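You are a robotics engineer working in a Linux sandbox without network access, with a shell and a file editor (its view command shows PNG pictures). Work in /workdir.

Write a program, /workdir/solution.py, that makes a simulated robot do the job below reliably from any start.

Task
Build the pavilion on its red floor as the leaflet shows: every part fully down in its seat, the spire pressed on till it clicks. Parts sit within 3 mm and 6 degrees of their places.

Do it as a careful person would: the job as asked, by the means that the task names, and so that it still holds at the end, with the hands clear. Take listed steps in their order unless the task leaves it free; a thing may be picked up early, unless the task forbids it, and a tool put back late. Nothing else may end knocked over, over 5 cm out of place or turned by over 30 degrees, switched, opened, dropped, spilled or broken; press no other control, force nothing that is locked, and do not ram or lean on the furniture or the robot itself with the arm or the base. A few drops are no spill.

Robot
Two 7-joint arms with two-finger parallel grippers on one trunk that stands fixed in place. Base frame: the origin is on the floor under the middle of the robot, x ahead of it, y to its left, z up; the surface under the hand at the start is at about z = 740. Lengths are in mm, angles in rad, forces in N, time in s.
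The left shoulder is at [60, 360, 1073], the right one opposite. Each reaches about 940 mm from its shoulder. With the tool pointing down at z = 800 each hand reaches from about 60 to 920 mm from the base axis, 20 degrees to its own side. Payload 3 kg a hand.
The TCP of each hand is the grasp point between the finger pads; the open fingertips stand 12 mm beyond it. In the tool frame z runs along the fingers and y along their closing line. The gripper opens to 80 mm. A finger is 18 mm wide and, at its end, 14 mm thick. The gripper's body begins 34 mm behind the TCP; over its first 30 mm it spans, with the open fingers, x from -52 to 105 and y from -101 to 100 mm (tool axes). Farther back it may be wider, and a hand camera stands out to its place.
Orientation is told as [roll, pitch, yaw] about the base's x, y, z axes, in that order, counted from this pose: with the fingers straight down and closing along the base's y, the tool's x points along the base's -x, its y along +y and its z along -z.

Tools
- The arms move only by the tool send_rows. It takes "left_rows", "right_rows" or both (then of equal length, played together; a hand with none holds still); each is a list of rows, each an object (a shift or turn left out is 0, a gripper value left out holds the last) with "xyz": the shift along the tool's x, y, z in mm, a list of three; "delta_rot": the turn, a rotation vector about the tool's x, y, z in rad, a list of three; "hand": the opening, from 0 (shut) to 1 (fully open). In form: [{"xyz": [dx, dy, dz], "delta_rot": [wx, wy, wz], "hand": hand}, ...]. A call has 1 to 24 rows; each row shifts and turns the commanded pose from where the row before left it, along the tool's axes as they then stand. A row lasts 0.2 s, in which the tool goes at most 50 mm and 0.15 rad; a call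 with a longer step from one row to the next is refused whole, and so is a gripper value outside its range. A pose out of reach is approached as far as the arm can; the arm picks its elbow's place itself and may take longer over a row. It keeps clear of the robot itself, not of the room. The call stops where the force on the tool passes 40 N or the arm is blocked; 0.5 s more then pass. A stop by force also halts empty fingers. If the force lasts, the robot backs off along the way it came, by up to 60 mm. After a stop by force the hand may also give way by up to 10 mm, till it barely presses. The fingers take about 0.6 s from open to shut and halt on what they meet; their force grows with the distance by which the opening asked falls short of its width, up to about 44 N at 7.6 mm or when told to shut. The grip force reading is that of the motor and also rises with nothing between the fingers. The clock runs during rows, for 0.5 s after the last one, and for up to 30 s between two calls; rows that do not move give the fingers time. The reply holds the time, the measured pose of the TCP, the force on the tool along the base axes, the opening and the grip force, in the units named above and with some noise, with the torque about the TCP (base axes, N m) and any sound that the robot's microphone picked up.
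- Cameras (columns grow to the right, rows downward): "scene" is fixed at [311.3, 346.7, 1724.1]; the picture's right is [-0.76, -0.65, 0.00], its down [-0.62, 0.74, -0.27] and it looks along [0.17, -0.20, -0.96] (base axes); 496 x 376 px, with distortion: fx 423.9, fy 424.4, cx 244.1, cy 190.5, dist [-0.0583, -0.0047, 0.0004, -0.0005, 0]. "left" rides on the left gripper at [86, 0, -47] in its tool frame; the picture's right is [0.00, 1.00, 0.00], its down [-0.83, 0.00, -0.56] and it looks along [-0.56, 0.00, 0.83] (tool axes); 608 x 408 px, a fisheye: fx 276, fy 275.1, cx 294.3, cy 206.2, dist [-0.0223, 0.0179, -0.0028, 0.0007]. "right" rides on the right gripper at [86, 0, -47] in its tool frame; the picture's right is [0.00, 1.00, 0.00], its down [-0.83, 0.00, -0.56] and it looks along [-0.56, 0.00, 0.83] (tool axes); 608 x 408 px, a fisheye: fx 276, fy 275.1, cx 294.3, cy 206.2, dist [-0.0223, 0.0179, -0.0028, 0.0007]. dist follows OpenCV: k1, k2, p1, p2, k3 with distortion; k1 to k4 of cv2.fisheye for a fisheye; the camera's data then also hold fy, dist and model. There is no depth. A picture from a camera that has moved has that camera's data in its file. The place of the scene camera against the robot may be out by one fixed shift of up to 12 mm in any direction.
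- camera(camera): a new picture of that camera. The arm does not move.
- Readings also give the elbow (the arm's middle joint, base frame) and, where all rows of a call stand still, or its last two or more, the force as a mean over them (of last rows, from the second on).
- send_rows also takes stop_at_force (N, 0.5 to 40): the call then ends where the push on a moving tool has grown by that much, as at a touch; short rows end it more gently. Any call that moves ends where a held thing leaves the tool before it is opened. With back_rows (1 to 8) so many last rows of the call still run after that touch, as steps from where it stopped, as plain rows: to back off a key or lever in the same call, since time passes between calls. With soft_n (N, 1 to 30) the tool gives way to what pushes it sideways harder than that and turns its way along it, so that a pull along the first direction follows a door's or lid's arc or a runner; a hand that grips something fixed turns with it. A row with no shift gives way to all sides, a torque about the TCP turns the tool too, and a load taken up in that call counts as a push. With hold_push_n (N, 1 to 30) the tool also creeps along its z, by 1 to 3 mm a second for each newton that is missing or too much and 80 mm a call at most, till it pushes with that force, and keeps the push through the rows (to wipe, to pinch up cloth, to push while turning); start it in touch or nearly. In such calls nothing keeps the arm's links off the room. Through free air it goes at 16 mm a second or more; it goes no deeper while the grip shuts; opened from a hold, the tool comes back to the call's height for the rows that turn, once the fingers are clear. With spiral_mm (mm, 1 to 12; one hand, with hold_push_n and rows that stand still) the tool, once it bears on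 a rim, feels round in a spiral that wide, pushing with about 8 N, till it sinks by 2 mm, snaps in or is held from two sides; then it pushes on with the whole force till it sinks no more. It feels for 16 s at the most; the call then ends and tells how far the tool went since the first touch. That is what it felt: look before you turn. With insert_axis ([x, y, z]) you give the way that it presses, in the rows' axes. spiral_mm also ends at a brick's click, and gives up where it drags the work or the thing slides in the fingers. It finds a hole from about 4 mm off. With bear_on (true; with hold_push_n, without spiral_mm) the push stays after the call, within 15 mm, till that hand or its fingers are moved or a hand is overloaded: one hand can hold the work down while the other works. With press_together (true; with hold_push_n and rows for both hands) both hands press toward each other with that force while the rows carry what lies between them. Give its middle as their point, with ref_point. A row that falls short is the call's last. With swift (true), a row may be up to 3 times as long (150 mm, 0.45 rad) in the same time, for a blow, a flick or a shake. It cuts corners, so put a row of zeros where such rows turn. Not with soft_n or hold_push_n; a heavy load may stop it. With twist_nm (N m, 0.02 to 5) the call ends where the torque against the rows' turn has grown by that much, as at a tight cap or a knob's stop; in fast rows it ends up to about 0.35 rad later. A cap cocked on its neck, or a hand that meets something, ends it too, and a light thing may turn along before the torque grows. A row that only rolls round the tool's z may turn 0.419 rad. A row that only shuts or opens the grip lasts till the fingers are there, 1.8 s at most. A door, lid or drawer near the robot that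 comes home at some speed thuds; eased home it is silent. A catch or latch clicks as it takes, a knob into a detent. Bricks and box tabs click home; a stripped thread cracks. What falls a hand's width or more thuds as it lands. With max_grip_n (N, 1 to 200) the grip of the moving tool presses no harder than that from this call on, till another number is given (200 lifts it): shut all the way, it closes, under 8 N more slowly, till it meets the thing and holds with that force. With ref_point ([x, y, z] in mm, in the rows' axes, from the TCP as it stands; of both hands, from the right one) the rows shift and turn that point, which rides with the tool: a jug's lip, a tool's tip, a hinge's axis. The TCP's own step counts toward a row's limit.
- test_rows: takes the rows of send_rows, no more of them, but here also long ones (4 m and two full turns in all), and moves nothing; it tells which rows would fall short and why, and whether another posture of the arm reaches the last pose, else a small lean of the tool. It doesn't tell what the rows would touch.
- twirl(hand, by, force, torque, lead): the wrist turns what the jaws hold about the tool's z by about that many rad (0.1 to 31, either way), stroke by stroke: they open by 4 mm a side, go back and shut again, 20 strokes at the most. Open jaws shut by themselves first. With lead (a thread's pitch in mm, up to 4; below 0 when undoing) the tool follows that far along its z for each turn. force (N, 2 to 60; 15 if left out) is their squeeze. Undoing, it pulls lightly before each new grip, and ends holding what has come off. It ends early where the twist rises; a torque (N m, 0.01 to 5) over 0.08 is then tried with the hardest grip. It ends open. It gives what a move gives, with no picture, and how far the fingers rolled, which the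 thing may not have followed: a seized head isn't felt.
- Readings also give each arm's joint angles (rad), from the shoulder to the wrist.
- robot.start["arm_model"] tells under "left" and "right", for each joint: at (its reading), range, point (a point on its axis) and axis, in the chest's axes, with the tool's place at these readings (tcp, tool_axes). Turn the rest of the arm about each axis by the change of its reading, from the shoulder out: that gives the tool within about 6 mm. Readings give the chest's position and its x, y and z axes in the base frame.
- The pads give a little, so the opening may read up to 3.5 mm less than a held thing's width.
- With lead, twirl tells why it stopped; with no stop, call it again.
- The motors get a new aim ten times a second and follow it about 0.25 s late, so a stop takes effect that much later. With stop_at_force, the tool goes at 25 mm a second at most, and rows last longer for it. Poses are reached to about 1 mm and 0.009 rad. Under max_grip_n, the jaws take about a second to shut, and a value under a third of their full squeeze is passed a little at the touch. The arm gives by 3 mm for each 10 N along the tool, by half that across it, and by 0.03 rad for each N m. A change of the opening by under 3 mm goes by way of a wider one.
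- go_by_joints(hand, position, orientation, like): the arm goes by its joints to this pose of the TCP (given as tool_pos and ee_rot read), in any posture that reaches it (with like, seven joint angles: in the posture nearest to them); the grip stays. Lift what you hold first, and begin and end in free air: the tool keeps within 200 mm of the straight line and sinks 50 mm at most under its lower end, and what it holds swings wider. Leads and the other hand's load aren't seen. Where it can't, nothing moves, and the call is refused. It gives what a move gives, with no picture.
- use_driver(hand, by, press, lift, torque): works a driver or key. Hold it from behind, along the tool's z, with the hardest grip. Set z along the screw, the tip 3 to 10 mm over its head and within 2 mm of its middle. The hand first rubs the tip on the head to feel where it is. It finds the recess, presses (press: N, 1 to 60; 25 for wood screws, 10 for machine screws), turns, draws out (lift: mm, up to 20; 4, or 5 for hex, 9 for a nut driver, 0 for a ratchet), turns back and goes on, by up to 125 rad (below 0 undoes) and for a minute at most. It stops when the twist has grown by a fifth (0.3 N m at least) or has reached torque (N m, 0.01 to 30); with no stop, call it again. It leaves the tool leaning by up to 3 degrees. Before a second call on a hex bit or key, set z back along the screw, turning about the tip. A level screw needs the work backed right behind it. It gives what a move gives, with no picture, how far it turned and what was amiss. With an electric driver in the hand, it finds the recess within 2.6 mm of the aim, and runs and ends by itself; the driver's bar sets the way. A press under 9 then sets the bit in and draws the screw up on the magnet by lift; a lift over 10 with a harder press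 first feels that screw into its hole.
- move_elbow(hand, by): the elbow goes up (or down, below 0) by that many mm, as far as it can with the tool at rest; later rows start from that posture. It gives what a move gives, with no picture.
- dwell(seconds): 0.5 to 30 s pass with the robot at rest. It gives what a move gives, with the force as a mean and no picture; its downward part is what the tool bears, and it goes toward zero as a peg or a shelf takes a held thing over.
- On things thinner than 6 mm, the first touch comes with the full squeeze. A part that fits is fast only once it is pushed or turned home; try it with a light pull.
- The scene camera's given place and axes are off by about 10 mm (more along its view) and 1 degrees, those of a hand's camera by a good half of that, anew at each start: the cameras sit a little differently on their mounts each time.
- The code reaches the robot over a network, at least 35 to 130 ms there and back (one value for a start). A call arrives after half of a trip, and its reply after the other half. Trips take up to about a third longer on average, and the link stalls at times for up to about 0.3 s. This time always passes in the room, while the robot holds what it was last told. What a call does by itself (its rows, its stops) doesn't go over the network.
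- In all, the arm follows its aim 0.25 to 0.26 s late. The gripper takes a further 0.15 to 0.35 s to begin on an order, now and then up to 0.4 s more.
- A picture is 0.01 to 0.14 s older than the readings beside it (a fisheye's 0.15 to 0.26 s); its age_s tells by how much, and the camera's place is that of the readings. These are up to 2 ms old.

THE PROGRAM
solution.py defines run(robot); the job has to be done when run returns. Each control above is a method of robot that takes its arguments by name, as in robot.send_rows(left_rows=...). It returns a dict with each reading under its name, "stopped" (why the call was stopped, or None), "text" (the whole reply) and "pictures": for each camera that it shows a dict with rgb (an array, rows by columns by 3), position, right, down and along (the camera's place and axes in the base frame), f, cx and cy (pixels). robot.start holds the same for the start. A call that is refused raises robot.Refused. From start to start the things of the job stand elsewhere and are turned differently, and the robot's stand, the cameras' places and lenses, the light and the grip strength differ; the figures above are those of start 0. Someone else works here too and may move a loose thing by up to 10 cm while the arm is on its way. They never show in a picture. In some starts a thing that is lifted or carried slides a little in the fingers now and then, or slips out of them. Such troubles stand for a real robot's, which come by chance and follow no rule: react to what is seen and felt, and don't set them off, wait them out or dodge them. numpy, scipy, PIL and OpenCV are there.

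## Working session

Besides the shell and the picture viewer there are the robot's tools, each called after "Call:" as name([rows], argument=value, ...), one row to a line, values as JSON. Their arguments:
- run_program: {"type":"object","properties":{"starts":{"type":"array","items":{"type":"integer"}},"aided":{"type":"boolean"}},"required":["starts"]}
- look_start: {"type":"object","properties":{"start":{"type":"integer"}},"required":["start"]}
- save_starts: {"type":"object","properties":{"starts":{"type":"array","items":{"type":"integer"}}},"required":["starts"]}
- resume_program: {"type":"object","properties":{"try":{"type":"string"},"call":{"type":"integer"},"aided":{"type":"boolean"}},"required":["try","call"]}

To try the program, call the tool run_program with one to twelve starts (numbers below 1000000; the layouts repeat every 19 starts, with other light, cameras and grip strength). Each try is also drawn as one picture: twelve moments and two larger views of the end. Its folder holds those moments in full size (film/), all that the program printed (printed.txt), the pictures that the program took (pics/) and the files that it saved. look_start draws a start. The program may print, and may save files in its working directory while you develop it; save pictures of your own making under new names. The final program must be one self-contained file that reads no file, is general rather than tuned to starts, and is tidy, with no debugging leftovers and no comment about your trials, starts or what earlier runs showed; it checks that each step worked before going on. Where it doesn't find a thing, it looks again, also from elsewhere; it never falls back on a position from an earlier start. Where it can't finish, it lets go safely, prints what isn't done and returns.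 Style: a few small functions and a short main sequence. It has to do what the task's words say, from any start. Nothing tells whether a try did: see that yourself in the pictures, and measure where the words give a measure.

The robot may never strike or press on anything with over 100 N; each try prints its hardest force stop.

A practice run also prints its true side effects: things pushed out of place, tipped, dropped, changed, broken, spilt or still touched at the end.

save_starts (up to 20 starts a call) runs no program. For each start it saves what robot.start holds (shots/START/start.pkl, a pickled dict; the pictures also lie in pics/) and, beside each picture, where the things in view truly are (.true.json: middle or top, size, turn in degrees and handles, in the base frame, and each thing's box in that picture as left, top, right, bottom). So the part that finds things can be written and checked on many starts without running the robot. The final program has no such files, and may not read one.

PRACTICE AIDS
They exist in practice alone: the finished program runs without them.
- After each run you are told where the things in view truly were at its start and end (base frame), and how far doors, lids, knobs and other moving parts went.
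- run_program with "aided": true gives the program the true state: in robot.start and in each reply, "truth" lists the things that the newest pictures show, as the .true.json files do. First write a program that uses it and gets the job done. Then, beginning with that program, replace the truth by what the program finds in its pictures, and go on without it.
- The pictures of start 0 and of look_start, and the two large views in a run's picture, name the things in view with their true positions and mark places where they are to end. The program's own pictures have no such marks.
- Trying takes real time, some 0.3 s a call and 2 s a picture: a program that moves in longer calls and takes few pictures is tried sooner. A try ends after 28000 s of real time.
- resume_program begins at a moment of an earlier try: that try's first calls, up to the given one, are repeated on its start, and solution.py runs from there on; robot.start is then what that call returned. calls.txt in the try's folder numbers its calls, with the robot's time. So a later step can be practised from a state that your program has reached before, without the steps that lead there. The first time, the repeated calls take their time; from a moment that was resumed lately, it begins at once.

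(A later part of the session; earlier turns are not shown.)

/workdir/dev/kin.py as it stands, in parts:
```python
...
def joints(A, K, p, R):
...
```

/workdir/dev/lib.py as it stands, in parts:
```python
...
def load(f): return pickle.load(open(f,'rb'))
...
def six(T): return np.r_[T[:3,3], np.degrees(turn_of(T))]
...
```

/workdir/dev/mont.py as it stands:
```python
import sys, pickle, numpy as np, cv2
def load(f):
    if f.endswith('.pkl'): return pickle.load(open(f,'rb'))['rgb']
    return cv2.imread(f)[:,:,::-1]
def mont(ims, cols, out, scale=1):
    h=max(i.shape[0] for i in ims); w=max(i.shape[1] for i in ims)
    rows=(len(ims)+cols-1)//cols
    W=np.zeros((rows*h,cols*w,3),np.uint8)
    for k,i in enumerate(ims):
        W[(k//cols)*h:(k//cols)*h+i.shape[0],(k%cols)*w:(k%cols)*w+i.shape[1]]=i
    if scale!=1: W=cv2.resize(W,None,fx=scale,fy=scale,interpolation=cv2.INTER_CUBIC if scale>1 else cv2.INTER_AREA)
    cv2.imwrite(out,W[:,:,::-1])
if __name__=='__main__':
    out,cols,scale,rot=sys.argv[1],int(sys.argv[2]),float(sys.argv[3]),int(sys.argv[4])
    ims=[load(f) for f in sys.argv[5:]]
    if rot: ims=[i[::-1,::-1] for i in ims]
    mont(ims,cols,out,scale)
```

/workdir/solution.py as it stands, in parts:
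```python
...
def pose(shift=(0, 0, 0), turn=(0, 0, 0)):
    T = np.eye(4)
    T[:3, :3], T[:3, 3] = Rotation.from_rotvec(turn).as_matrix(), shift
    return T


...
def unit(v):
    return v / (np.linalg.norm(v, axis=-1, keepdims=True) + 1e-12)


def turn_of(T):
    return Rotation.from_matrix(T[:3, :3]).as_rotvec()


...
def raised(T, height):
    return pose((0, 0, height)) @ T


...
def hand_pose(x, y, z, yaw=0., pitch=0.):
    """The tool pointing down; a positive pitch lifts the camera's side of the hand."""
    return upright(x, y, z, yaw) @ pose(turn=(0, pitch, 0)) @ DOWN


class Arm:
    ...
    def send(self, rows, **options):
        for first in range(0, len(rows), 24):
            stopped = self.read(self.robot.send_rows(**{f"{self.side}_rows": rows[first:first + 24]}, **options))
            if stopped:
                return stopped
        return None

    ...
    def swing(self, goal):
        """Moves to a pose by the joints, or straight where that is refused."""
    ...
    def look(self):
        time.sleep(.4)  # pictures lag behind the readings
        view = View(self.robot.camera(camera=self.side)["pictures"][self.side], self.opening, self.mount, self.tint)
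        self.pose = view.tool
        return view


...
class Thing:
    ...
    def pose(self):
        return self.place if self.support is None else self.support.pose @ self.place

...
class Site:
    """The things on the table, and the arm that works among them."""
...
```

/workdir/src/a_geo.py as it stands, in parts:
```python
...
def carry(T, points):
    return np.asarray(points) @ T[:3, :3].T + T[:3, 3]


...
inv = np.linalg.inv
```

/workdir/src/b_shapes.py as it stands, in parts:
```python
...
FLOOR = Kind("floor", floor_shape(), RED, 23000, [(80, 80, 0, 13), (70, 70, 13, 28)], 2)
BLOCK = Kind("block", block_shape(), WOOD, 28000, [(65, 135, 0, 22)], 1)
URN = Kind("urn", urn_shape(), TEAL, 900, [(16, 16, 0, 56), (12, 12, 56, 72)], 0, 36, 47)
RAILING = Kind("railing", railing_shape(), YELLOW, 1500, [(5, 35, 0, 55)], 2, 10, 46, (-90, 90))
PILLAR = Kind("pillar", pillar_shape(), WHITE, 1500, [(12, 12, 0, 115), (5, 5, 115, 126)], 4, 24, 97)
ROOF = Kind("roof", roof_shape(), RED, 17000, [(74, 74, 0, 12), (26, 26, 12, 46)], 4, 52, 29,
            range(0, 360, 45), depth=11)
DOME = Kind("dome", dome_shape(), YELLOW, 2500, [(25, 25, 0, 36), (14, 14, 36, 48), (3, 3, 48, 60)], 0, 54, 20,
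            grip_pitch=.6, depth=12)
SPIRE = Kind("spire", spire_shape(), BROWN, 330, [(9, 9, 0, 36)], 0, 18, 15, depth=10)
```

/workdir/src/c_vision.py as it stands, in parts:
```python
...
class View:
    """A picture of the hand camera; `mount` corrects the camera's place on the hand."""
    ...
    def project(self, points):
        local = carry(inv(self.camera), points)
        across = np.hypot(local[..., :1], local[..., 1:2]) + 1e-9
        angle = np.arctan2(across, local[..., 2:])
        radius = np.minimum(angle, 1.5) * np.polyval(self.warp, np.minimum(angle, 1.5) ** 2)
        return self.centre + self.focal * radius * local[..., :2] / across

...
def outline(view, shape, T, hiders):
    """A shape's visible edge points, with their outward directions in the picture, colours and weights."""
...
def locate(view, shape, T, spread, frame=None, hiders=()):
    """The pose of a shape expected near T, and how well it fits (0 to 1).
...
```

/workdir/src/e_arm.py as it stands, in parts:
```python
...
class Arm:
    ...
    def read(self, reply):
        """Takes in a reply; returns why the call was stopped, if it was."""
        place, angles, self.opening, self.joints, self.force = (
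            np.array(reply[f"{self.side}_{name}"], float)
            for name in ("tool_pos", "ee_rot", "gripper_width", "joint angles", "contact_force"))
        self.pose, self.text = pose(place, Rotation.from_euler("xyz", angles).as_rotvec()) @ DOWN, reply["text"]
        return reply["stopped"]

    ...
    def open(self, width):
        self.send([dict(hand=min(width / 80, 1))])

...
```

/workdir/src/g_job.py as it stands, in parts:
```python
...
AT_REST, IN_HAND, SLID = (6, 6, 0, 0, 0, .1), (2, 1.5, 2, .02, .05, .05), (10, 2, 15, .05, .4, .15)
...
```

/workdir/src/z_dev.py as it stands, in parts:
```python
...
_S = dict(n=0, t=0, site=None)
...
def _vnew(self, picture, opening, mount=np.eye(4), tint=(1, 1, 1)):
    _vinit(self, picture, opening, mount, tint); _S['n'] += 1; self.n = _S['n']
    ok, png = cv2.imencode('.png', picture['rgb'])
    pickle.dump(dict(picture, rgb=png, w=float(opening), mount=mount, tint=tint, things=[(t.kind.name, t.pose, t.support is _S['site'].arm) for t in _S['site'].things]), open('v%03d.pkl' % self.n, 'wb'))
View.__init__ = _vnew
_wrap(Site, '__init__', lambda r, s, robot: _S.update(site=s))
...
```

```bash
cd /workdir; cut -c1-170 runs/014_start3/printed.txt | head -90
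```

```text
    6   swing [ 480.  300. 1080.] err 0.5
    8   swing [ 480.  100. 1080.] err 0.9
   11   swing [ 480. -100. 1080.] err 0.2
   14   swing [ 560.  330. 1050.] err 1.5
   21   swing [682.1 124.4 930. ] err 0.5
   26   swing [641.8 177.4 930. ] err 0.2
   32   swing [696.7 232.4 930. ] err 0.3
   36   swing [699.5 175.9 939.1] err 0.7
   36 mount 8 0.93 [694.5 171.3 739.2|0.0 0.0 92.6] [-3.2 -5.2 0.8|-0.2 -0.3 0.1]
   36 find floor True [694.5 171.2 739.2|0.0 0.0 92.6]
   36 find block True [581.1 401.6 739.2|0.0 0.0 -79.8]
   36 find urn True [493.2 23.6 739.2|0.0 0.0 0.0]
   36 find roof True [696.9 -68.1 739.2|0.0 0.0 64.7]
   36 find dome True [564.5 229.9 739.2|0.0 0.0 0.0]
   36 find spire True [554.8 127.8 739.2|0.0 0.0 0.0]
   36 GRIP urn 0.04 at [493.2  23.6 739.2] h 47 yaw,pitch [60. -0.]
   72   swing [493.2  23.6 873.2] err 0.5
   72   v9 spot urn 0.83 d [-0.8 -0.3  0.   0.   0.  -0.7] [492.4  23.3 739.2]
   75   v10 spot urn 0.82 d [ 0.  -0.1  0.   0.   0.   1.9] [492.4  23.2 739.2]
   78   v11 spot urn 0.81 d [-0.2  0.3  0.   0.   0.  -0.4] [492.3  23.5 739.2]
   82   closed 35.3 [0.1 0.5 0.2]
   82   v12 spot urn 0.81 d [-0.2  0.2  0.   0.   0.  -0.5] [492.1  23.7 739.2]
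   86   v13 held urn 0.89 d [ 0.3 -0.  -0.7 -0.  -1.  -0. ] 
   88   swing [695.4 172.5 863.5] err 0.5
   88   v14 held urn 0.92 d [ 0.7 -0.1 -0.5  0.  -0.1  0.1] 
   88   v14 spot floor 0.93 d [-0.6 -0.2  0.   0.   0.   0. ] [693.9 171.  739.2]
   91   v15 held urn 0.87 d [ 0.2  0.  -0.3  0.1 -0.3  0.1] 
   91   v15 spot floor 0.87 d [0.3 0.6 0.  0.  0.  0. ] [694.2 171.6 739.2]
   91   misfit 1.29 20.1 0.007 [1.2 0.5]
   92   v16 held urn 0.89 d [ 0.  -0.  -0.1  0.1 -0.1  0.4] 
   92   v16 spot floor 0.85 d [-0.1 -0.2  0.   0.   0.  -0. ] [694.1 171.4 739.2]
   92   misfit 0.46 19.7 0.010 [-0.5  0. ]
   92   misfit 0.46 19.7 0.010 [-0.5  0. ]
   94   REPLY stopped in row 4 (left hand): the force on the tool changed by as much [] F [-0.1 -0.8 -0.1] w 35.3
   94   misfit 0.77 16.4 0.011 [-0.6 -0.4]
   94   misfit 0.77 16.4 0.011 [-0.6 -0.4]
   96   v17 held urn 0.87 d [-0.   0.   0.  -0.1  0.   0.1] 
   96   v17 spot floor 0.85 d [0.3 0.2 0.  0.  0.  0. ] [694.5 171.6 739.2]
   96   misfit 0.77 18.8 0.005 [0.4 0.7]
   98   v18 held urn 0.85 d [ 0.1 -0.   0.1  0.2  0.7 -1.2] 
   98   v18 spot floor 0.86 d [-0.1 -0.1  0.   0.   0.   0. ] [694.4 171.5 739.2]
   98   misfit 0.80 18.5 0.014 [0.4 0.7]
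   99   v19 held urn 0.89 d [-0.1  0.  -0.1 -0.1 -0.7  0.5] 
   99   v19 spot floor 0.87 d [0.2 0.  0.  0.  0.  0. ] [694.6 171.5 739.2]
   99   misfit 0.64 20.1 0.008 [-0.1 -0.6]
  101   v20 held urn 0.89 d [-0.   0.   0.  -0.1  0.   0.2] 
  101   v20 spot floor 0.77 d [-0.1 -0.   0.   0.   0.   0. ] [694.5 171.5 739.2]
  101   misfit 0.22 19.0 0.008 [-0.2  0.1]
  101   misfit 0.22 19.0 0.008 [-0.2  0.1]
  104   REPLY stopped in row 5 (left hand): the force on the tool changed by as much [] F [0.  0.4 0.4] w 35.3
  104   misfit 0.22 15.6 0.009 [-0.1  0.2]
  104   misfit 0.22 15.6 0.009 [-0.1  0.2]
  105   v21 held urn 0.87 d [ 0.   0.  -0.  -0.   0.   0.3] 
  105   v21 spot floor 0.90 d [ 0.   0.1  0.   0.   0.  -0. ] [694.5 171.6 739.2]
  105   misfit 1.02 19.0 0.004 [ 0.7 -0.7]
  107   v22 held urn 0.84 d [ 0.  -0.  -0.   0.1  0.1  0.1] 
  107   v22 spot floor 0.88 d [-0.2  0.1  0.   0.   0.   0. ] [694.3 171.7 739.2]
  107   misfit 0.54 18.9 0.005 [0.3 0.4]
  108   v23 held urn 0.84 d [-0.  -0.   0.   0.   0.1 -0. ] 
  108   v23 spot floor 0.88 d [ 0.2  0.   0.   0.   0.  -0. ] [694.5 171.7 739.2]
  108   misfit 0.59 18.9 0.006 [0.3 0.5]
  110   v24 held urn 0.88 d [-0.1  0.   0.  -0.  -0.1 -0. ] 
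  110   v24 spot floor 0.89 d [-0.1 -0.3  0.   0.   0.   0. ] [694.4 171.5 739.2]
  110   misfit 1.24 18.9 0.007 [-0.7 -1. ]
  110   misfit 1.15 18.9 0.007 [ 0.5 -1. ]
  113   REPLY stopped in row 6 (left hand): the force on the tool changed by as much [] F [-0.1  0.2  0.2] w 35.3
  113   misfit 0.64 15.9 0.008 [-0.1 -0.6]
  113   misfit 0.64 15.9 0.008 [-0.1 -0.6]
  114   v25 held urn 0.85 d [ 0.1 -0.  -0.   0.   0.1  0.2] 
  114   v25 spot floor 0.86 d [0.6 0.2 0.  0.  0.  0. ] [695.  171.7 739.2]
  114   misfit 1.07 19.2 0.006 [1.1 0. ]
  116   v26 held urn 0.85 d [-0.   0.   0.   0.  -0.1 -0. ] 
  116   v26 spot floor 0.86 d [-0.   0.2  0.   0.   0.  -0. ] [695.  171.9 739.2]
  116   misfit 0.09 19.4 0.005 [-0.1  0.1]
  116   misfit 1.26 19.3 0.005 [-1.3  0.1]
  118   REPLY stopped in row 3 (left hand): the force on the tool changed by as much [] F [0.5 0.1 0.3] w 35.3
  118   misfit 1.40 17.0 0.007 [-1.4  0.3]
  118   misfit 1.40 17.0 0.007 [-1.4  0.3]
  119   v27 held urn 0.89 d [-0.1 -0.   0.   0.1 -0.2  0.3] 
  119   v27 spot floor 0.85 d [ 0.3 -0.3  0.   0.   0.  -0. ] [695.3 171.6 739.2]
  119   misfit 0.87 18.7 0.010 [-0.7  0.6]
  121   v28 held urn 0.90 d [-0.   0.   0.  -0.1 -0.1 -0.1] 
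  121   v28 spot floor 0.83 d [-0.3 -0.   0.   0.   0.   0. ] [695.  171.6 739.2]
  121   misfit 0.22 18.8 0.004 [-0.1  0.2]
  121   misfit 1.39 18.8 0.004 [-0.1  1.4]
  123   REPLY stopped in row 5 (left hand): the force on the tool changed by as much [] F [ 0.5 -0.3  0.2] w 35.3
  123   misfit 0.62 15.5 0.002 [-0.   0.6]
  123   misfit 0.62 15.5 0.002 [-0.   0.6]
  125   v29 held urn 0.89 d [-0.   0.  -0.  -0.   0.   0.1] 
  125   v29 spot floor 0.87 d [ 0.2  0.3  0.   0.   0.  -0. ] [695.2 171.9 739.2]
```

```bash
cd /workdir; cat >> dev/lib.py <<'E'
KINDS={k.name:k for k in (FLOOR,BLOCK,URN,RAILING,PILLAR,ROOF,DOME,SPIRE)}
def rv(run,n):
    d=glob.glob('/workdir/runs/%03d_start*'%run)[0] if isinstance(run,int) else glob.glob('/workdir/runs/'+run+'*')[0]
    p=load(d+'/v%03d.pkl'%n); p['rgb']=cv2.imdecode(p['rgb'],1)
    v=View(p,p['w'],p['mount'],p['tint']); v.pic=p; v.things=[(KINDS[a],T,h) for a,T,h in p['things']]; return v
def hid(v,i): return [(k.shape,T) for j,(k,T,h) in enumerate(v.things) if j!=i]
def show(ims,cols=2,out='/tmp/v/a.png'):
    H=max(i.shape[0] for i in ims); W=max(i.shape[1] for i in ims)
    ims=[np.pad(i,((0,H-i.shape[0]+3),(0,W-i.shape[1]+3),(0,0))) for i in ims]; ims+=[ims[0]*0]*(-len(ims)%cols)
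    cv2.imwrite(out,np.vstack([np.hstack(ims[i:i+cols]) for i in range(0,len(ims),cols)])[...,::-1])
def overlay(v,idx,poses=None,size=700,focus=None,pad=15):
    im=v.pic['rgb']; poses=poses or {}
    P=[v.project(carry(poses.get(i,v.things[i][1]),outline(v,v.things[i][0].shape,poses.get(i,v.things[i][1]),hid(v,i))[0])) for i in idx]
    A=np.vstack(P if focus is None else [P[focus]]); H,W=im.shape[:2]
    if len(A)==0: A=np.array([[0,0],[W,H]])
    lo=np.maximum(A.min(0)-pad,0).astype(int); hi=np.minimum(A.max(0)+pad,[W,H]).astype(int); s=size/(hi-lo).max()
    im=cv2.resize(im[lo[1]:hi[1],lo[0]:hi[0]],None,fx=s,fy=s,interpolation=cv2.INTER_CUBIC)
    for k,p in enumerate(P):
        for u in (p-lo+.5)*s-.5: cv2.circle(im,tuple(np.round(u).astype(int)),1,[(0,255,0),(0,255,255),(255,0,255),(60,60,255)][k%4],-1)
    return np.ascontiguousarray(im[::-1,::-1])
E
cat > /tmp/a.py <<'E'
exec(open('/workdir/dev/lib.py').read())
ims=[]
for n in (11,12,14,20):
    v=rv(14,n); P={}
    for i in (2,0):
        k,T,h=v.things[i]; P[i],f=locate(v,k.shape,T,IN_HAND if h else AT_REST,v.tool if h else None,hid(v,i)); print(n,k.name,f,six(inv(v.tool)@P[i]))
    ims.append(overlay(v,(2,0),P,focus=0,pad=45))
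show(ims)
E
python3 /tmp/a.py
```

```text
11 urn 0.813561826557308 [  0.12  -1.38  47.09 -89.88 155.46  -0.2 ]
11 floor 0.7927853397100011 [-226.42 -107.35   45.18   46.64  173.45    0.33]
12 urn 0.8064516129032258 [   0.54    0.17   47.02   90.74 -155.4    -0.06]
12 floor 0.8471440928421533 [-225.46 -103.07   47.23  -50.16 -172.81    0.01]
14 urn 0.9180327868852459 [  1.52   0.09  45.82 -90.2  154.69  -0.8 ]
14 floor 0.9323810513500393 [ -0.29   0.98 124.    45.69 173.1    0.65]
20 urn 0.8852459016393442 [  1.75   0.09  45.41 -90.39 154.04  -1.11]
20 floor 0.7730550176982494 [  1.28   0.16  77.49  45.62 172.86   0.15]
```

View /tmp/v/a.png

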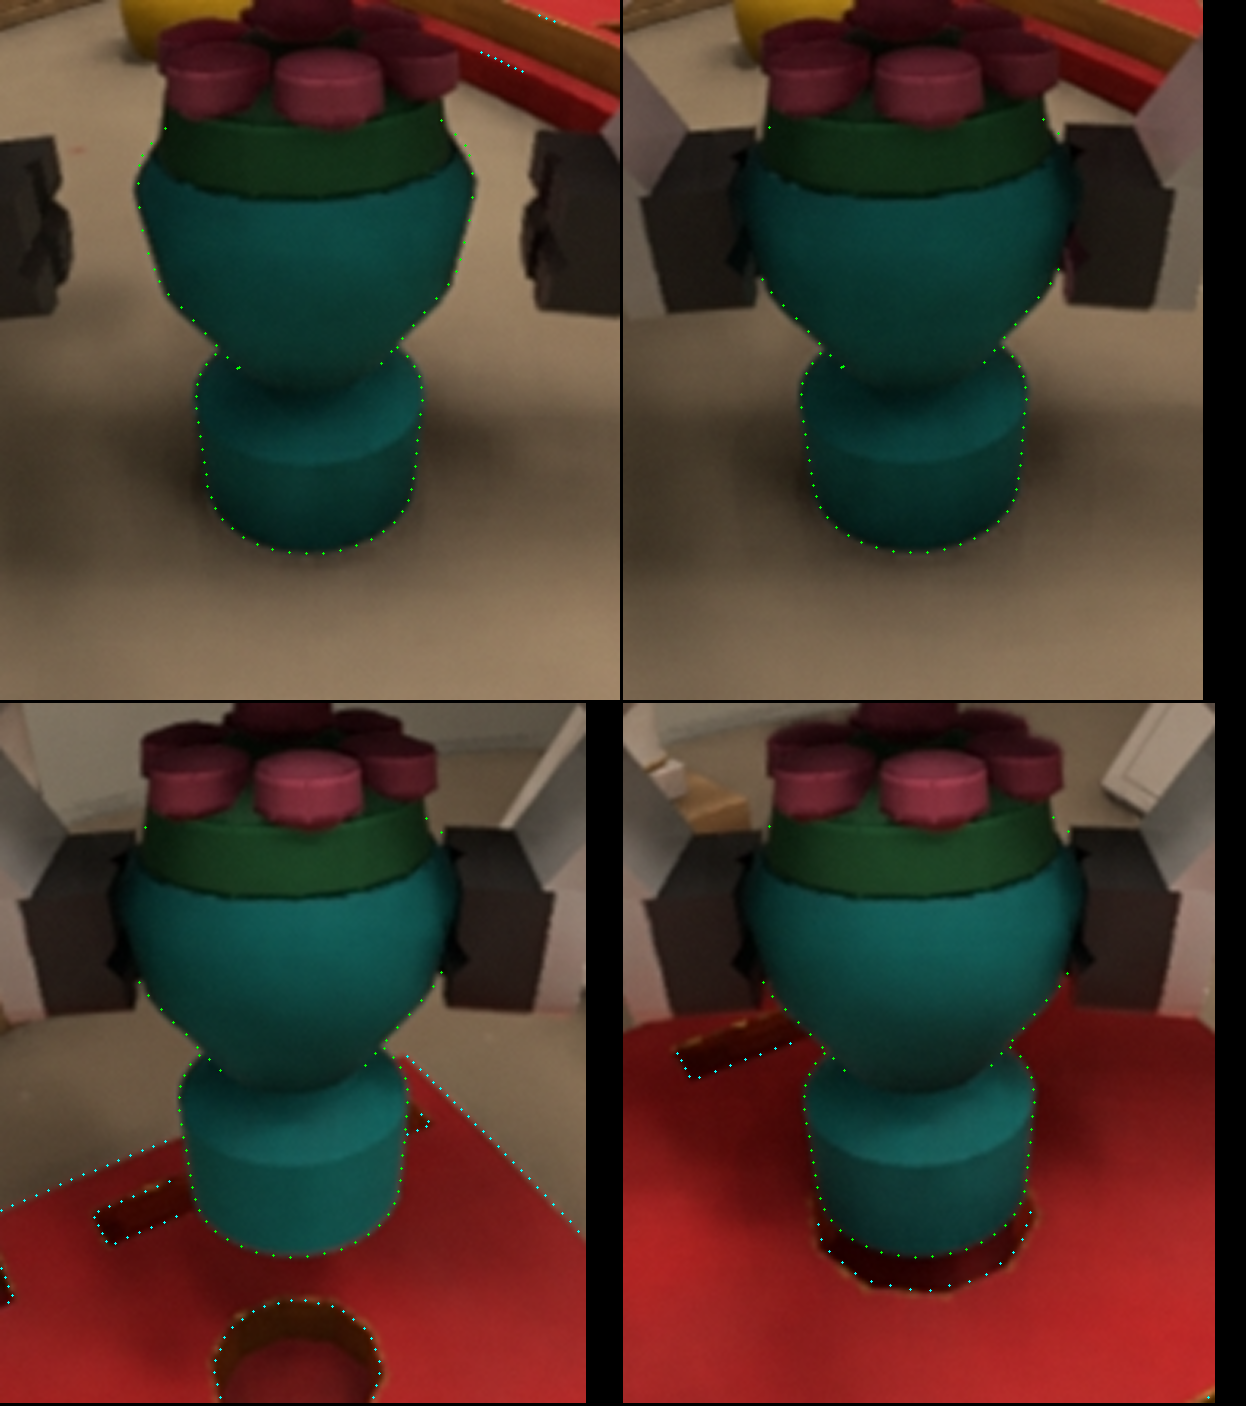

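```bash
cd /workdir; python3 - <<'E'
p='src/z_dev.py'; s=open(p).read()
a=s.index("    pickle.dump(dict(picture"); b=s.index("View.__init__ = _vnew")
s=s[:a]+'''    s = _S['site']
    state = dict(call=_S['calls'], table=s.table, fixed=s.fixed, mount=s.arm.mount, tint=s.arm.tint, start=_S['start'],
                 things=[(t.kind.name, t.place, 'arm' if t.support is s.arm else t.support and s.things.index(t.support)) for t in s.things])
    pickle.dump(dict(picture, rgb=png, w=float(opening), mount=mount, tint=tint, state=state, things=[(t.kind.name, t.pose, t.support is s.arm) for t in s.things]), open('v%03d.pkl' % self.n, 'wb'))
'''+s[b:]
s+='''

class _Proxy:
    def __init__(s, robot):
        s._r, s.start, s.Refused = robot, robot.start, robot.Refused
    def __getattr__(s, name):
        def call(**k):
            _S['calls'] += 1
            return getattr(s._r, name)(**k)
        return call
_run, _S['calls'] = run, 0
def run(robot):
    _S['start'] = {k: v for k, v in robot.start.items() if k != 'pictures'}
    _run(_Proxy(robot))
def _restore(robot, state):
    robot = _Proxy(robot); robot.start = _S['start'] = state['start']; _S['calls'] = state['call']
    s = Site(robot); s.table, s.fixed, s.arm.mount, s.arm.tint = state['table'], state['fixed'], state['mount'], state['tint']
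    for t, (name, place, support) in zip(s.things, state['things']):
        t.place, t.support = place, s.arm if support == 'arm' else None if support is None else s.things[support]
    s.arm.send([{}])
    return s
'''
open(p,'w').write(s)
E
cat > dev/resume.py <<'E'
import sys,glob,pickle,base64,zlib
run,n,snip=sys.argv[1:4]
d=glob.glob('/workdir/runs/'+run+'*')[0]
st=pickle.load(open(d+'/v%03d.pkl'%int(n),'rb'))['state']
src=''.join(open(f).read() for f in sorted(glob.glob('/workdir/src/[a-z]_*.py')))
src+='\nimport base64,zlib\n_STATE=%r\n'%base64.b64encode(zlib.compress(pickle.dumps(st)))
src+='def run(robot):\n    site=_restore(robot,pickle.loads(zlib.decompress(base64.b64decode(_STATE)))); arm=site.arm; T=site.things\n'+''.join('    '+l for l in open(snip))
open('/workdir/solution.py','w').write(src); print(d.split('/')[-1],'call',st['call'])
E
head -40 runs/014_start3/calls.txt | cut -c1-120
```

```text
1 1.1 s send_rows
2 3.7 s send_rows
3 4.6 s send_rows
4 6.0 s go_by_joints
5 6.5 s camera
6 8.2 s go_by_joints
7 8.6 s camera
8 10.8 s go_by_joints
9 11.3 s camera
10 13.8 s go_by_joints
11 14.2 s camera
12 21.3 s go_by_joints
13 21.7 s camera
14 26.5 s go_by_joints
15 27.1 s camera
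16 31.9 s go_by_joints
17 32.4 s camera
18 35.9 s go_by_joints
19 36.4 s camera
20 67.5 s send_rows
21 71.8 s go_by_joints
22 72.2 s camera
23 74.9 s send_rows
24 75.3 s camera
25 78.4 s send_rows
26 78.9 s camera
27 79.7 s send_rows
28 81.5 s send_rows
29 82.4 s send_rows
30 82.9 s camera
31 84.3 s send_rows
32 85.5 s send_rows
33 86.0 s camera
34 88.2 s go_by_joints
35 88.6 s camera
36 90.6 s send_rows
37 91.0 s camera
38 92.2 s send_rows
39 92.6 s camera
40 94.5 s send_rows
```

```bash
cd /workdir; cat src/[a-y]_*.py > solution.py; python3 - <<'E'
import pickle
s=pickle.load(open('/workdir/shots/3/start.pkl','rb'))
st={k:v for k,v in s.items() if k!='pictures'}
import base64,zlib
open('/workdir/solution.py','a').write('''
import pickle,base64,zlib
np.set_printoptions(precision=2, suppress=True, linewidth=200)
def run(robot):
    robot.start=pickle.loads(zlib.decompress(base64.b64decode(%r)))
    arm=Arm(robot,'left'); arm.send([{}]); arm.send([dict(xyz=[0,0,-20])]); arm.look(); P0=arm.pose.copy()
    def rep(tag):
        r=inv(P0)@arm.pose; arm.look(); c=inv(P0)@arm.pose; print(tag,'pic',c[:3,3],np.degrees(turn_of(c)),'tip',carry(c,(0,0,97))-(0,0,97),'read-pic',r[:3,3]-c[:3,3])
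    def R(x=0,y=0,z=0): return dict(xyz=[x,y,z])
    b=unit(np.r_[P0[:2,3]-(60,360),0]); t=P0[:3,:3].T@np.cross([0,0,1],b); print('tangent',t)
    def loop(dx,dy,s=3,h=8):
        arm.send([R(*(np.array([dx,dy,-h])+s*t)),R(),R(*(-s*t)),R(z=h/2),R(z=h/4),R(z=h/4)])
    for k in range(3): loop(0,0); rep('loop')
    for d in ((.5,0),(0,.5),(-.5,0),(0,-.5)): loop(*d); rep('loop %%s'%%(d,))
    arm.send([R(z=1.2)]*3,stop_at_force=3); rep('down3.6')
    arm.send([R(z=1.2)]*5,stop_at_force=3); rep('down6')
    arm.send([R(z=-9.6)]); rep('up')
    for d in ((0,0),(0,0),(.5,0),(0,.5),(-.5,0),(0,-.5),(-.5,0),(0,-.5)): loop(*d,s=0); rep('hop %%s'%%(d,))
    for d in ((0,0),(0,0),(.5,0),(0,.5),(-.5,0),(0,-.5)):
        rows=[R(*d)]
        p=np.zeros(3)
        for a in (3,-2.2,1.6,-1.1,.7,-.4,0):
            q=a*np.array([1,1,1.]) ; q=a*(t+np.array([0,0,1.])); rows.append(R(*(q-p))); p=q
        arm.send(rows); rep('dither %%s'%%(d,))
'''%base64.b64encode(zlib.compress(pickle.dumps(st))))
E
```

```text
(no output)
```

Call:
resume_program(try="014_start3", call=37)

```text
start 3: the program ran to its end; ended at 147 s after 51 calls; force stops 0; side effects: pv urn is still touched; picture: runs/015_start3/film.png
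truly, at the start (base frame, mm): pavilion floor middle [694.0, 172.0, 754.0], turned -87.0 degrees; foam pillar middle [575.0, 438.0, 811.0], turned -80.0 degrees; foam pillar middle [587.0, 367.0, 811.0], turned -80.0 degrees; foam pillar middle [683.0, 458.0, 811.0], turned -80.0 degrees; foam pillar middle [696.0, 387.0, 811.0], turned -80.0 degrees; foam railing middle [491.0, 423.0, 776.0], turned -80.0 degrees; foam railing middle [504.0, 352.0, 776.0], turned -80.0 degrees; flower urn middle [493.0, 24.0, 776.0], turned 44.0 degrees; pavilion roof middle [696.0, -68.0, 763.0], turned -115.0 degrees; onion dome middle [564.0, 231.0, 770.0], turned -87.0 degrees; spire middle [554.0, 128.0, 758.0], turned -40.0 degrees; drying block middle [581.0, 403.0, 751.0], turned -80.0 degrees; foam ladybird middle [557.0, -285.0, 749.0], turned -90.0 degrees; leaf pair middle [472.0, -300.0, 746.0], turned -96.0 degrees; large petal ring middle [702.0, -290.0, 745.0], turned -82.0 degrees; seed disc middle [557.0, -375.0, 746.0], turned -90.0 degrees
truly, at the end (base frame, mm): pavilion floor middle [694.0, 172.0, 754.0], turned -87.0 degrees; foam pillar middle [575.0, 438.0, 811.0], turned -80.0 degrees; foam pillar middle [587.0, 367.0, 811.0], turned -80.0 degrees; foam pillar middle [683.0, 458.0, 811.0], turned -80.0 degrees; foam pillar middle [696.0, 387.0, 811.0], turned -80.0 degrees; foam railing middle [491.0, 423.0, 776.0], turned -80.0 degrees; foam railing middle [504.0, 352.0, 776.0], turned -80.0 degrees; flower urn middle [696.0, 174.0, 827.0], turned 46.0 degrees; pavilion roof middle [696.0, -68.0, 763.0], turned -115.0 degrees; onion dome middle [564.0, 231.0, 770.0], turned -87.0 degrees; spire middle [554.0, 128.0, 758.0], turned -40.0 degrees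; leaflet middle [947.0, 147.0, 873.0], turned -92.0 degrees; drying block middle [581.0, 403.0, 751.0], turned -80.0 degrees; leaf pair middle [472.0, -300.0, 746.0], turned -96.0 degrees; clock stalk middle [555.0, -500.0, 787.0], turned -90.0 degrees
-pic [-0.38  0.06 -0.23]
loop pic [-0.2   0.32  1.09] [ 0.  0. -0.] tip [-0.2   0.32  1.09] read-pic [-0.39  0.51  0.05]
loop pic [-0.35  0.86 -0.31] [-0.02 -0.    0.  ] tip [-0.35  0.9  -0.31] read-pic [ 0.01  0.18 -0.24]
loop (0.5, 0) pic [ 0.67 -0.25  0.01] [-0.   -0.    0.02] tip [ 0.66 -0.24  0.01] read-pic [-0.17  0.53 -0.04]
loop (0, 0.5) pic [0.46 0.87 0.12] [0.01 0.01 0.01] tip [0.47 0.84 0.12] read-pic [-0.17  0.31 -0.25]
loop (-0.5, 0) pic [-0.07  0.91 -0.3 ] [0.01 0.   0.01] tip [-0.07  0.89 -0.3 ] read-pic [-0.03  0.36 -0.35]
loop (0, -0.5) pic [-0.54  0.72  0.07] [-0.02 -0.01  0.01] tip [-0.55  0.76  0.07] read-pic [ 0.15  0.24 -0.13]
down3.6 pic [-0.57  0.6   3.88] [ 0. -0.  0.] tip [-0.58  0.59  3.88] read-pic [ 0.01  0.2  -0.14]
down6 pic [-0.1   0.08 10.48] [ 0.01 -0.01 -0.  ] tip [-0.12  0.07 10.48] read-pic [-0.2   0.43 -0.13]
up pic [0.12 0.29 0.9 ] [-0.02 -0.   -0.01] tip [0.11 0.32 0.9 ] read-pic [-0.17  0.72  0.16]
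hop (0, 0) pic [-0.91  0.21  0.36] [-0.01 -0.01  0.02] tip [-0.93  0.22  0.36] read-pic [-0.16  0.31 -0.02]
hop (0, 0) pic [-0.31  0.49  0.09] [-0.01 -0.    0.01] tip [-0.31  0.51  0.09] read-pic [ 0.28  0.29 -0.03]
hop (0.5, 0) pic [ 1.04  0.22 -0.17] [0.   0.   0.02] tip [ 1.05  0.22 -0.17] read-pic [-0.17  0.55 -0.05]
hop (0, 0.5) pic [ 0.64  1.25 -0.08] [-0.01  0.01  0.01] tip [ 0.65  1.26 -0.08] read-pic [ 0.05  0.29 -0.05]
hop (-0.5, 0) pic [-0.22  0.91  0.2 ] [-0.    0.01 -0.01] tip [-0.21  0.91  0.2 ] read-pic [-0.44  0.64 -0.36]
hop (0, -0.5) pic [-0.46  0.26  0.8 ] [-0.02  0.01 -0.01] tip [-0.45  0.29  0.8 ] read-pic [-0.04  0.08 -0.05]
hop (-0.5, 0) pic [-0.77  0.26  0.07] [-0.01 -0.01  0.01] tip [-0.78  0.29  0.07] read-pic [-0.25  0.12 -0.33]
hop (0, -0.5) pic [-0.77  0.27  0.37] [-0.02 -0.01  0.01] tip [-0.79  0.3   0.37] read-pic [-0.25  0.11 -0.33]
dither (0, 0) pic [-0.58 -0.71 -0.62] [-0.02 -0.01  0.01] tip [-0.6  -0.67 -0.62] read-pic [-0.07  0.46 -0.13]
dither (0, 0) pic [-0.36  0.16 -0.02] [ 0.   -0.01  0.01] tip [-0.37  0.15 -0.02] read-pic [0.01 0.22 0.07]
dither (0.5, 0) pic [ 0.68 -0.44 -0.17] [-0.01  0.01 -0.01] tip [ 0.69 -0.43 -0.17] read-pic [-0.18  0.05  0.05]
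dither (0, 0.5) pic [ 0.19  0.36 -0.4 ] [-0.01 -0.   -0.  ] tip [ 0.18  0.37 -0.4 ] read-pic [-0.25  0.1  -0.44]
dither (-0.5, 0) pic [-0.6   0.42  0.36] [-0.01 -0.01 -0.  ] tip [-0.62  0.43  0.36] read-pic [0.06 0.28 0.08]
dither (0, -0.5) pic [-0.94 -0.72  0.3 ] [-0.02  0.01 -0.01] tip [-0.93 -0.68  0.3 ] read-pic [-0.17  0.48 -0.36]
```

```bash
cd /workdir; python3 - <<'E'
s=open('solution.py').read()
s=s[:s.index("    for k in range(3): loop(0,0)")]+'''    cmd=np.zeros(3); last=np.zeros(3); out=[]
    def go(tag,rows,**k):
        nonlocal cmd,last
        if rows: arm.send(rows,**k); cmd=cmd+np.sum([r.get('xyz',[0,0,0]) for r in rows],0)
        arm.look(); e=(inv(P0)@arm.pose)[:3,3]-cmd; out.append(tag+' '+str(e-last)); last=e
    for k in range(2): go('none',[])
    for k in range(3): go('still',[{}])
    for k in range(4): go('tiny',[R(z=.02)])
    for k in range(4): go('z.5',[R(z=.5)])
    for k in range(4): go('z1.5',[R(z=1.5)])
    for k in range(4): go('z-3',[R(z=-3)])
    for k in range(4): go('x.5',[R(x=.5*(-1)**k)])
    for k in range(4): go('slow',[R(z=.75)]*4,stop_at_force=3)
    for k in range(3): go('push',[{}]*1,hold_push_n=1)
    print(' | '.join(out))
'''
open('solution.py','w').write(s)
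E
```

```text
(no output)
```

Call:
resume_program(try="014_start3", call=37)

```text
start 3: the program ran to its end; ended at 133 s after 65 calls; force stops 0; side effects: pv urn is still touched; picture: runs/016_start3/film.png
truly, at the start (base frame, mm): pavilion floor middle [694.0, 172.0, 754.0], turned -87.0 degrees; foam pillar middle [575.0, 438.0, 811.0], turned -80.0 degrees; foam pillar middle [587.0, 367.0, 811.0], turned -80.0 degrees; foam pillar middle [683.0, 458.0, 811.0], turned -80.0 degrees; foam pillar middle [696.0, 387.0, 811.0], turned -80.0 degrees; foam railing middle [491.0, 423.0, 776.0], turned -80.0 degrees; foam railing middle [504.0, 352.0, 776.0], turned -80.0 degrees; flower urn middle [493.0, 24.0, 776.0], turned 44.0 degrees; pavilion roof middle [696.0, -68.0, 763.0], turned -115.0 degrees; onion dome middle [564.0, 231.0, 770.0], turned -87.0 degrees; spire middle [554.0, 128.0, 758.0], turned -40.0 degrees; drying block middle [581.0, 403.0, 751.0], turned -80.0 degrees; foam ladybird middle [557.0, -285.0, 749.0], turned -90.0 degrees; leaf pair middle [472.0, -300.0, 746.0], turned -96.0 degrees; large petal ring middle [702.0, -290.0, 745.0], turned -82.0 degrees; seed disc middle [557.0, -375.0, 746.0], turned -90.0 degrees
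truly, at the end (base frame, mm): pavilion floor middle [694.0, 172.0, 754.0], turned -87.0 degrees; foam pillar middle [575.0, 438.0, 811.0], turned -80.0 degrees; foam pillar middle [587.0, 367.0, 811.0], turned -80.0 degrees; foam pillar middle [683.0, 458.0, 811.0], turned -80.0 degrees; foam pillar middle [696.0, 387.0, 811.0], turned -80.0 degrees; foam railing middle [491.0, 423.0, 776.0], turned -80.0 degrees; foam railing middle [504.0, 352.0, 776.0], turned -80.0 degrees; flower urn middle [695.0, 173.0, 818.0], turned 46.0 degrees; pavilion roof middle [696.0, -68.0, 763.0], turned -115.0 degrees; onion dome middle [564.0, 231.0, 770.0], turned -87.0 degrees; spire middle [554.0, 128.0, 758.0], turned -40.0 degrees; leaflet middle [947.0, 147.0, 873.0], turned -92.0 degrees; drying block middle [581.0, 403.0, 751.0], turned -80.0 degrees; leaf pair middle [472.0, -300.0, 746.0], turned -96.0 degrees; clock stalk middle [555.0, -500.0, 787.0], turned -90.0 degrees
tangent [-0.98  0.18 -0.02]
none [-0.   0.   0.1] | none [0. 0. 0.] | still [0. 0. 0.] | still [0. 0. 0.] | still [-0.  0. -0.] | tiny [-0.09  0.04 -0.02] | tiny [ 0.09 -0.05 -0.02] | tiny [-0.09  0.04 -0.03] | tiny [ 0.09 -0.04 -0.02] | z.5 [ 0.   0.  -0.5] | z.5 [0.94 0.06 0.56] | z.5 [-0.  -0.  -0.5] | z.5 [0.01 0.32 0.47] | z1.5 [-0.03  0.02 -0.51] | z1.5 [-0.06 -0.1  -0.48] | z1.5 [-1.08 -0.22  0.77] | z1.5 [-0.06  0.12 -0.69] | z-3 [ 1.27 -0.08  0.13] | z-3 [-1.4   0.87 -0.02] | z-3 [ 0.14 -0.07 -0.02] | z-3 [-0.08 -0.02  0.6 ] | x.5 [-0.41 -0.06 -0.  ] | x.5 [0.5 0.  0. ] | x.5 [-0.59  0.05  0.  ] | x.5 [0.5 0.  0. ] | slow [ 0.11 -0.13 -0.01] | slow [-0.09  0.17 -0.18] | slow [ 0.51 -0.41 -0.2 ] | slow [-0.12 -0.26  0.5 ] | push [0.03 0.29 1.11] | push [-0.05 -0.09 -0.  ] | push [0. 0. 0.]
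```

```bash
cd /workdir; python3 - <<'E'
s=open('solution.py').read()
s=s[:s.index("    cmd=np.zeros(3); last=np.zeros(3); out=[]")]+'''    cmd=np.zeros(3)
    def rep(tag):
        q=arm.joints.copy(); arm.look(); c=inv(P0)@arm.pose; print(tag,'e',c[:3,3]-cmd,'base',arm.pose[:3,3],'q',(q*1000).astype(int))
    def go(tag,rows,**k):
        nonlocal cmd
        arm.send(rows,**k); cmd=cmd+np.sum([r.get('xyz',[0,0,0]) for r in rows],0); rep(tag)
    for k in range(4): go('z1.5',[R(z=1.5)])
    for d in ((.3,0,0),(.3,0,0),(.3,0,0),(0,.3,0),(0,.3,0),(0,0,-.3),(0,0,-3),(0,0,-3),(0,0,3)): go('soft%s'%(d,),[R(*d)],soft_n=30)
    for d in ((.3,0,0),(.3,0,0),(.3,0,0),(0,.3,0),(0,.3,0)): go('turn%s'%(d,),[dict(R(*d),delta_rot=[0,0,.03]),dict(delta_rot=[0,0,-.03])])
    for d in ((0,0,0),(.3,0,0),(.3,0,0),(.3,0,0),(0,.3,0),(0,.3,0),(0,0,3),(0,0,3)):
        cmd=cmd+d; arm.swing(P0@pose(cmd)); rep('joints%s'%(d,))
'''
open('solution.py','w').write(s)
E
```

```text
(no output)
```

Call:
resume_program(try="014_start3", call=37)

```text
start 3: the program ran to its end; ended at 125 s after 55 calls; force stops 0; side effects: pv urn is still touched; picture: runs/017_start3/film.png
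truly, at the start (base frame, mm): pavilion floor middle [694.0, 172.0, 754.0], turned -87.0 degrees; foam pillar middle [575.0, 438.0, 811.0], turned -80.0 degrees; foam pillar middle [587.0, 367.0, 811.0], turned -80.0 degrees; foam pillar middle [683.0, 458.0, 811.0], turned -80.0 degrees; foam pillar middle [696.0, 387.0, 811.0], turned -80.0 degrees; foam railing middle [491.0, 423.0, 776.0], turned -80.0 degrees; foam railing middle [504.0, 352.0, 776.0], turned -80.0 degrees; flower urn middle [493.0, 24.0, 776.0], turned 44.0 degrees; pavilion roof middle [696.0, -68.0, 763.0], turned -115.0 degrees; onion dome middle [564.0, 231.0, 770.0], turned -87.0 degrees; spire middle [554.0, 128.0, 758.0], turned -40.0 degrees; drying block middle [581.0, 403.0, 751.0], turned -80.0 degrees; foam ladybird middle [557.0, -285.0, 749.0], turned -90.0 degrees; leaf pair middle [472.0, -300.0, 746.0], turned -96.0 degrees; large petal ring middle [702.0, -290.0, 745.0], turned -82.0 degrees; seed disc middle [557.0, -375.0, 746.0], turned -90.0 degrees
truly, at the end (base frame, mm): pavilion floor middle [694.0, 172.0, 754.0], turned -87.0 degrees; foam pillar middle [575.0, 438.0, 811.0], turned -80.0 degrees; foam pillar middle [587.0, 367.0, 811.0], turned -80.0 degrees; foam pillar middle [683.0, 458.0, 811.0], turned -80.0 degrees; foam pillar middle [696.0, 387.0, 811.0], turned -80.0 degrees; foam railing middle [491.0, 423.0, 776.0], turned -80.0 degrees; foam railing middle [504.0, 352.0, 776.0], turned -80.0 degrees; flower urn middle [693.0, 171.0, 818.0], turned 46.0 degrees; pavilion roof middle [696.0, -68.0, 763.0], turned -115.0 degrees; onion dome middle [564.0, 231.0, 770.0], turned -87.0 degrees; spire middle [554.0, 128.0, 758.0], turned -40.0 degrees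; leaflet middle [947.0, 147.0, 873.0], turned -92.0 degrees; drying block middle [581.0, 403.0, 751.0], turned -80.0 degrees; leaf pair middle [472.0, -300.0, 746.0], turned -96.0 degrees; clock stalk middle [555.0, -500.0, 787.0], turned -90.0 degrees
e [-0.02  0.55 -0.59] base [695.17 173.62 833.15] q [ 295  654  -16 1765   44  724 1353]
z1.5 e [-0.11  0.23 -0.81] base [695.49 173.53 831.88] q [ 295  656  -16 1763   44  723 1353]
soft(0.3, 0, 0) e [-0.41  0.22 -0.91] base [695.49 173.52 831.98] q [ 295  656  -16 1763   44  723 1353]
soft(0.3, 0, 0) e [-0.71  0.22 -0.91] base [695.49 173.52 831.98] q [ 295  656  -16 1763   44  723 1353]
soft(0.3, 0, 0) e [-0.19  0.46 -1.08] base [694.91 172.9  832.16] q [ 297  656  -16 1765   44  721 1354]
soft(0, 0.3, 0) e [-0.19  0.17 -0.98] base [694.9  172.91 832.06] q [ 297  656  -16 1765   44  721 1354]
soft(0, 0.3, 0) e [-0.43  1.02 -0.92] base [693.98 173.63 831.99] q [ 297  653  -16 1770   44  719 1353]
soft(0, 0, -0.3) e [-0.38  1.11 -0.52] base [693.88 173.64 831.89] q [ 297  653  -16 1770   44  719 1353]
soft(0, 0, -3) e [-0.2   1.26 -0.98] base [693.69 173.61 835.36] q [ 297  646  -16 1770   44  726 1353]
soft(0, 0, -3) e [-0.27  1.   -0.98] base [693.96 173.62 838.36] q [ 297  641  -16 1772   44  731 1353]
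soft(0, 0, 3) e [-0.22  1.03 -0.8 ] base [693.89 173.52 835.18] q [ 297  648  -16 1770   44  724 1353]
turn(0.3, 0, 0) e [-0.49  0.97 -0.92] base [693.94 173.47 835.3 ] q [ 297  648  -16 1770   44  724 1353]
turn(0.3, 0, 0) e [-0.53  0.88 -0.94] base [693.9  173.2  835.32] q [ 298  648  -17 1770   45  724 1356]
turn(0.3, 0, 0) e [-0.66  0.86 -0.96] base [693.84 173.04 835.35] q [ 298  648  -17 1770   45  724 1354]
turn(0, 0.3, 0) e [-0.17  0.56 -0.63] base [693.62 172.59 835.03] q [ 300  648  -17 1772   45  724 1356]
turn(0, 0.3, 0) e [-0.    0.22 -0.75] base [693.58 172.43 835.16] q [ 300  648  -17 1772   45  723 1356]
joints(0, 0, 0) e [-0.11 -0.63  0.17] base [694.38 172.12 834.24] q [ 300  651  -17 1766   45  724 1358]
joints(0.3, 0, 0) e [-0.41 -0.63  0.17] base [694.38 172.12 834.24] q [ 300  651  -17 1766   45  724 1358]
joints(0.3, 0, 0) e [ 0.51 -0.22  0.21] base [693.46 171.21 834.22] q [ 302  649  -17 1770   45  723 1360]
joints(0.3, 0, 0) e [ 0.21 -0.21  0.21] base [693.46 171.22 834.22] q [ 302  649  -17 1770   45  723 1358]
joints(0, 0.3, 0) e [ 0.21 -0.52  0.21] base [693.46 171.22 834.22] q [ 302  649  -17 1770   45  723 1358]
joints(0, 0.3, 0) e [ 0.21 -0.82  0.21] base [693.46 171.22 834.22] q [ 302  649  -17 1770   45  723 1358]
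joints(0, 0, 3) e [-0.03 -0.31  0.1 ] base [693.09 171.6  831.32] q [ 302  653  -17 1773   45  716 1358]
joints(0, 0, 3) e [-0.05  0.03 -0.34] base [692.79 171.72 828.76] q [ 302  660  -17 1770   45  712 1358]
```

```bash
cd /workdir; python3 - <<'E'
s=open('solution.py').read()
s=s[:s.index("    cmd=np.zeros(3)\n")]+'''    G=hand_pose(694,172,835,np.radians(60)); arm.swing(raised(G,10)); arm.swing(G); cmd=G.copy()
    def rep(): 
        arm.look(); return np.r_[arm.pose[:3,3]-G[:3,3],np.degrees(turn_of(arm.pose@inv(G)))]
    print('start',rep())
    def step(name,d,w,n):
        nonlocal cmd
        out=[]
        for k in range(n):
            new=pose(cmd[:3,3]+d,turn_of(pose(turn=np.radians(w))@cmd)); c=inv(cmd)@new; cmd=new
            arm.send([dict(xyz=c[:3,3].tolist(),delta_rot=turn_of(c).tolist())]); out.append(rep())
        print(name); print(np.array(out).T)
    step('x .25',(.25,0,0),(0,0,0),9)
    step('y .25',(0,.25,0),(0,0,0),9)
    step('z -1.25',(0,0,-1.25),(0,0,0),6)
    step('rx .15deg',(0,0,0),(.15,0,0),7)
'''
open('solution.py','w').write(s)
E
```

```text
(no output)
```

Call:
resume_program(try="014_start3", call=37)

```text
start 3: the program ran to its end; ended at 132 s after 68 calls; force stops 0; side effects: pv urn is still touched; picture: runs/018_start3/film.png
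truly, at the start (base frame, mm): pavilion floor middle [694.0, 172.0, 754.0], turned -87.0 degrees; foam pillar middle [575.0, 438.0, 811.0], turned -80.0 degrees; foam pillar middle [587.0, 367.0, 811.0], turned -80.0 degrees; foam pillar middle [683.0, 458.0, 811.0], turned -80.0 degrees; foam pillar middle [696.0, 387.0, 811.0], turned -80.0 degrees; foam railing middle [491.0, 423.0, 776.0], turned -80.0 degrees; foam railing middle [504.0, 352.0, 776.0], turned -80.0 degrees; flower urn middle [493.0, 24.0, 776.0], turned 44.0 degrees; pavilion roof middle [696.0, -68.0, 763.0], turned -115.0 degrees; onion dome middle [564.0, 231.0, 770.0], turned -87.0 degrees; spire middle [554.0, 128.0, 758.0], turned -40.0 degrees; drying block middle [581.0, 403.0, 751.0], turned -80.0 degrees; foam ladybird middle [557.0, -285.0, 749.0], turned -90.0 degrees; leaf pair middle [472.0, -300.0, 746.0], turned -96.0 degrees; large petal ring middle [702.0, -290.0, 745.0], turned -82.0 degrees; seed disc middle [557.0, -375.0, 746.0], turned -90.0 degrees
truly, at the end (base frame, mm): pavilion floor middle [694.0, 172.0, 754.0], turned -87.0 degrees; foam pillar middle [575.0, 438.0, 811.0], turned -80.0 degrees; foam pillar middle [587.0, 367.0, 811.0], turned -80.0 degrees; foam pillar middle [683.0, 458.0, 811.0], turned -80.0 degrees; foam pillar middle [696.0, 387.0, 811.0], turned -80.0 degrees; foam railing middle [491.0, 423.0, 776.0], turned -80.0 degrees; foam railing middle [504.0, 352.0, 776.0], turned -80.0 degrees; flower urn middle [696.0, 174.0, 817.0], turned 43.0 degrees; pavilion roof middle [696.0, -68.0, 763.0], turned -115.0 degrees; onion dome middle [564.0, 231.0, 770.0], turned -87.0 degrees; spire middle [554.0, 128.0, 758.0], turned -40.0 degrees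; leaflet middle [947.0, 147.0, 873.0], turned -92.0 degrees; drying block middle [581.0, 403.0, 751.0], turned -80.0 degrees; leaf pair middle [472.0, -300.0, 746.0], turned -96.0 degrees; clock stalk middle [555.0, -500.0, 787.0], turned -90.0 degrees
tangent [-0.98  0.18 -0.02]
start [ 0.2  -0.42 -0.02 -0.17 -0.07 -0.11]
x .25
[[ 0.19  0.71  0.82  0.72  0.72  0.71  1.29  1.29  1.29]
 [-0.41  0.58  0.58  0.58  0.58  0.58 -0.31 -0.31 -0.31]
 [-0.02 -0.21 -0.11 -0.11 -0.11 -0.11  0.09  0.09  0.09]
 [-0.17 -0.15 -0.16 -0.16 -0.16 -0.16 -0.16 -0.16 -0.16]
 [-0.06 -0.06 -0.06 -0.06 -0.06 -0.06 -0.06 -0.06 -0.06]
 [-0.11 -0.13 -0.13 -0.13 -0.13 -0.13 -0.11 -0.11 -0.11]]
y .25
[[ 1.29  1.29  1.29  1.29  2.2   2.2   2.2   2.2   1.93]
 [-0.31 -0.31 -0.31 -0.31  0.68  0.68  0.68  0.68  1.38]
 [ 0.08  0.09  0.09  0.09 -0.22 -0.22 -0.22 -0.23  0.1 ]
 [-0.16 -0.16 -0.16 -0.16 -0.17 -0.17 -0.17 -0.17 -0.15]
 [-0.06 -0.06 -0.06 -0.06 -0.06 -0.06 -0.06 -0.06 -0.05]
 [-0.11 -0.11 -0.11 -0.11 -0.12 -0.12 -0.12 -0.12 -0.14]]
z -1.25
[[ 2.49  2.59  2.39  1.5   1.81  1.72]
 [ 1.99  2.19  2.08  2.58  2.58  2.58]
 [-1.11 -2.42 -3.64 -5.62 -7.01 -7.81]
 [-0.16 -0.17 -0.17 -0.16 -0.15 -0.16]
 [-0.06 -0.06 -0.04 -0.05 -0.05 -0.07]
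 [-0.11 -0.11 -0.12 -0.12 -0.13 -0.13]]
rx .15deg
[[ 1.72  2.3   2.28  2.38  2.38  2.38  2.38]
 [ 2.58  1.88  1.45  1.45  1.45  1.45  1.45]
 [-7.81 -7.92 -7.73 -7.73 -7.73 -7.73 -7.73]
 [-0.16 -0.17  0.56  0.56  0.55  0.56  0.55]
 [-0.07 -0.07  0.    0.    0.01  0.    0.01]
 [-0.13 -0.11 -0.14 -0.14 -0.14 -0.14 -0.14]]
```

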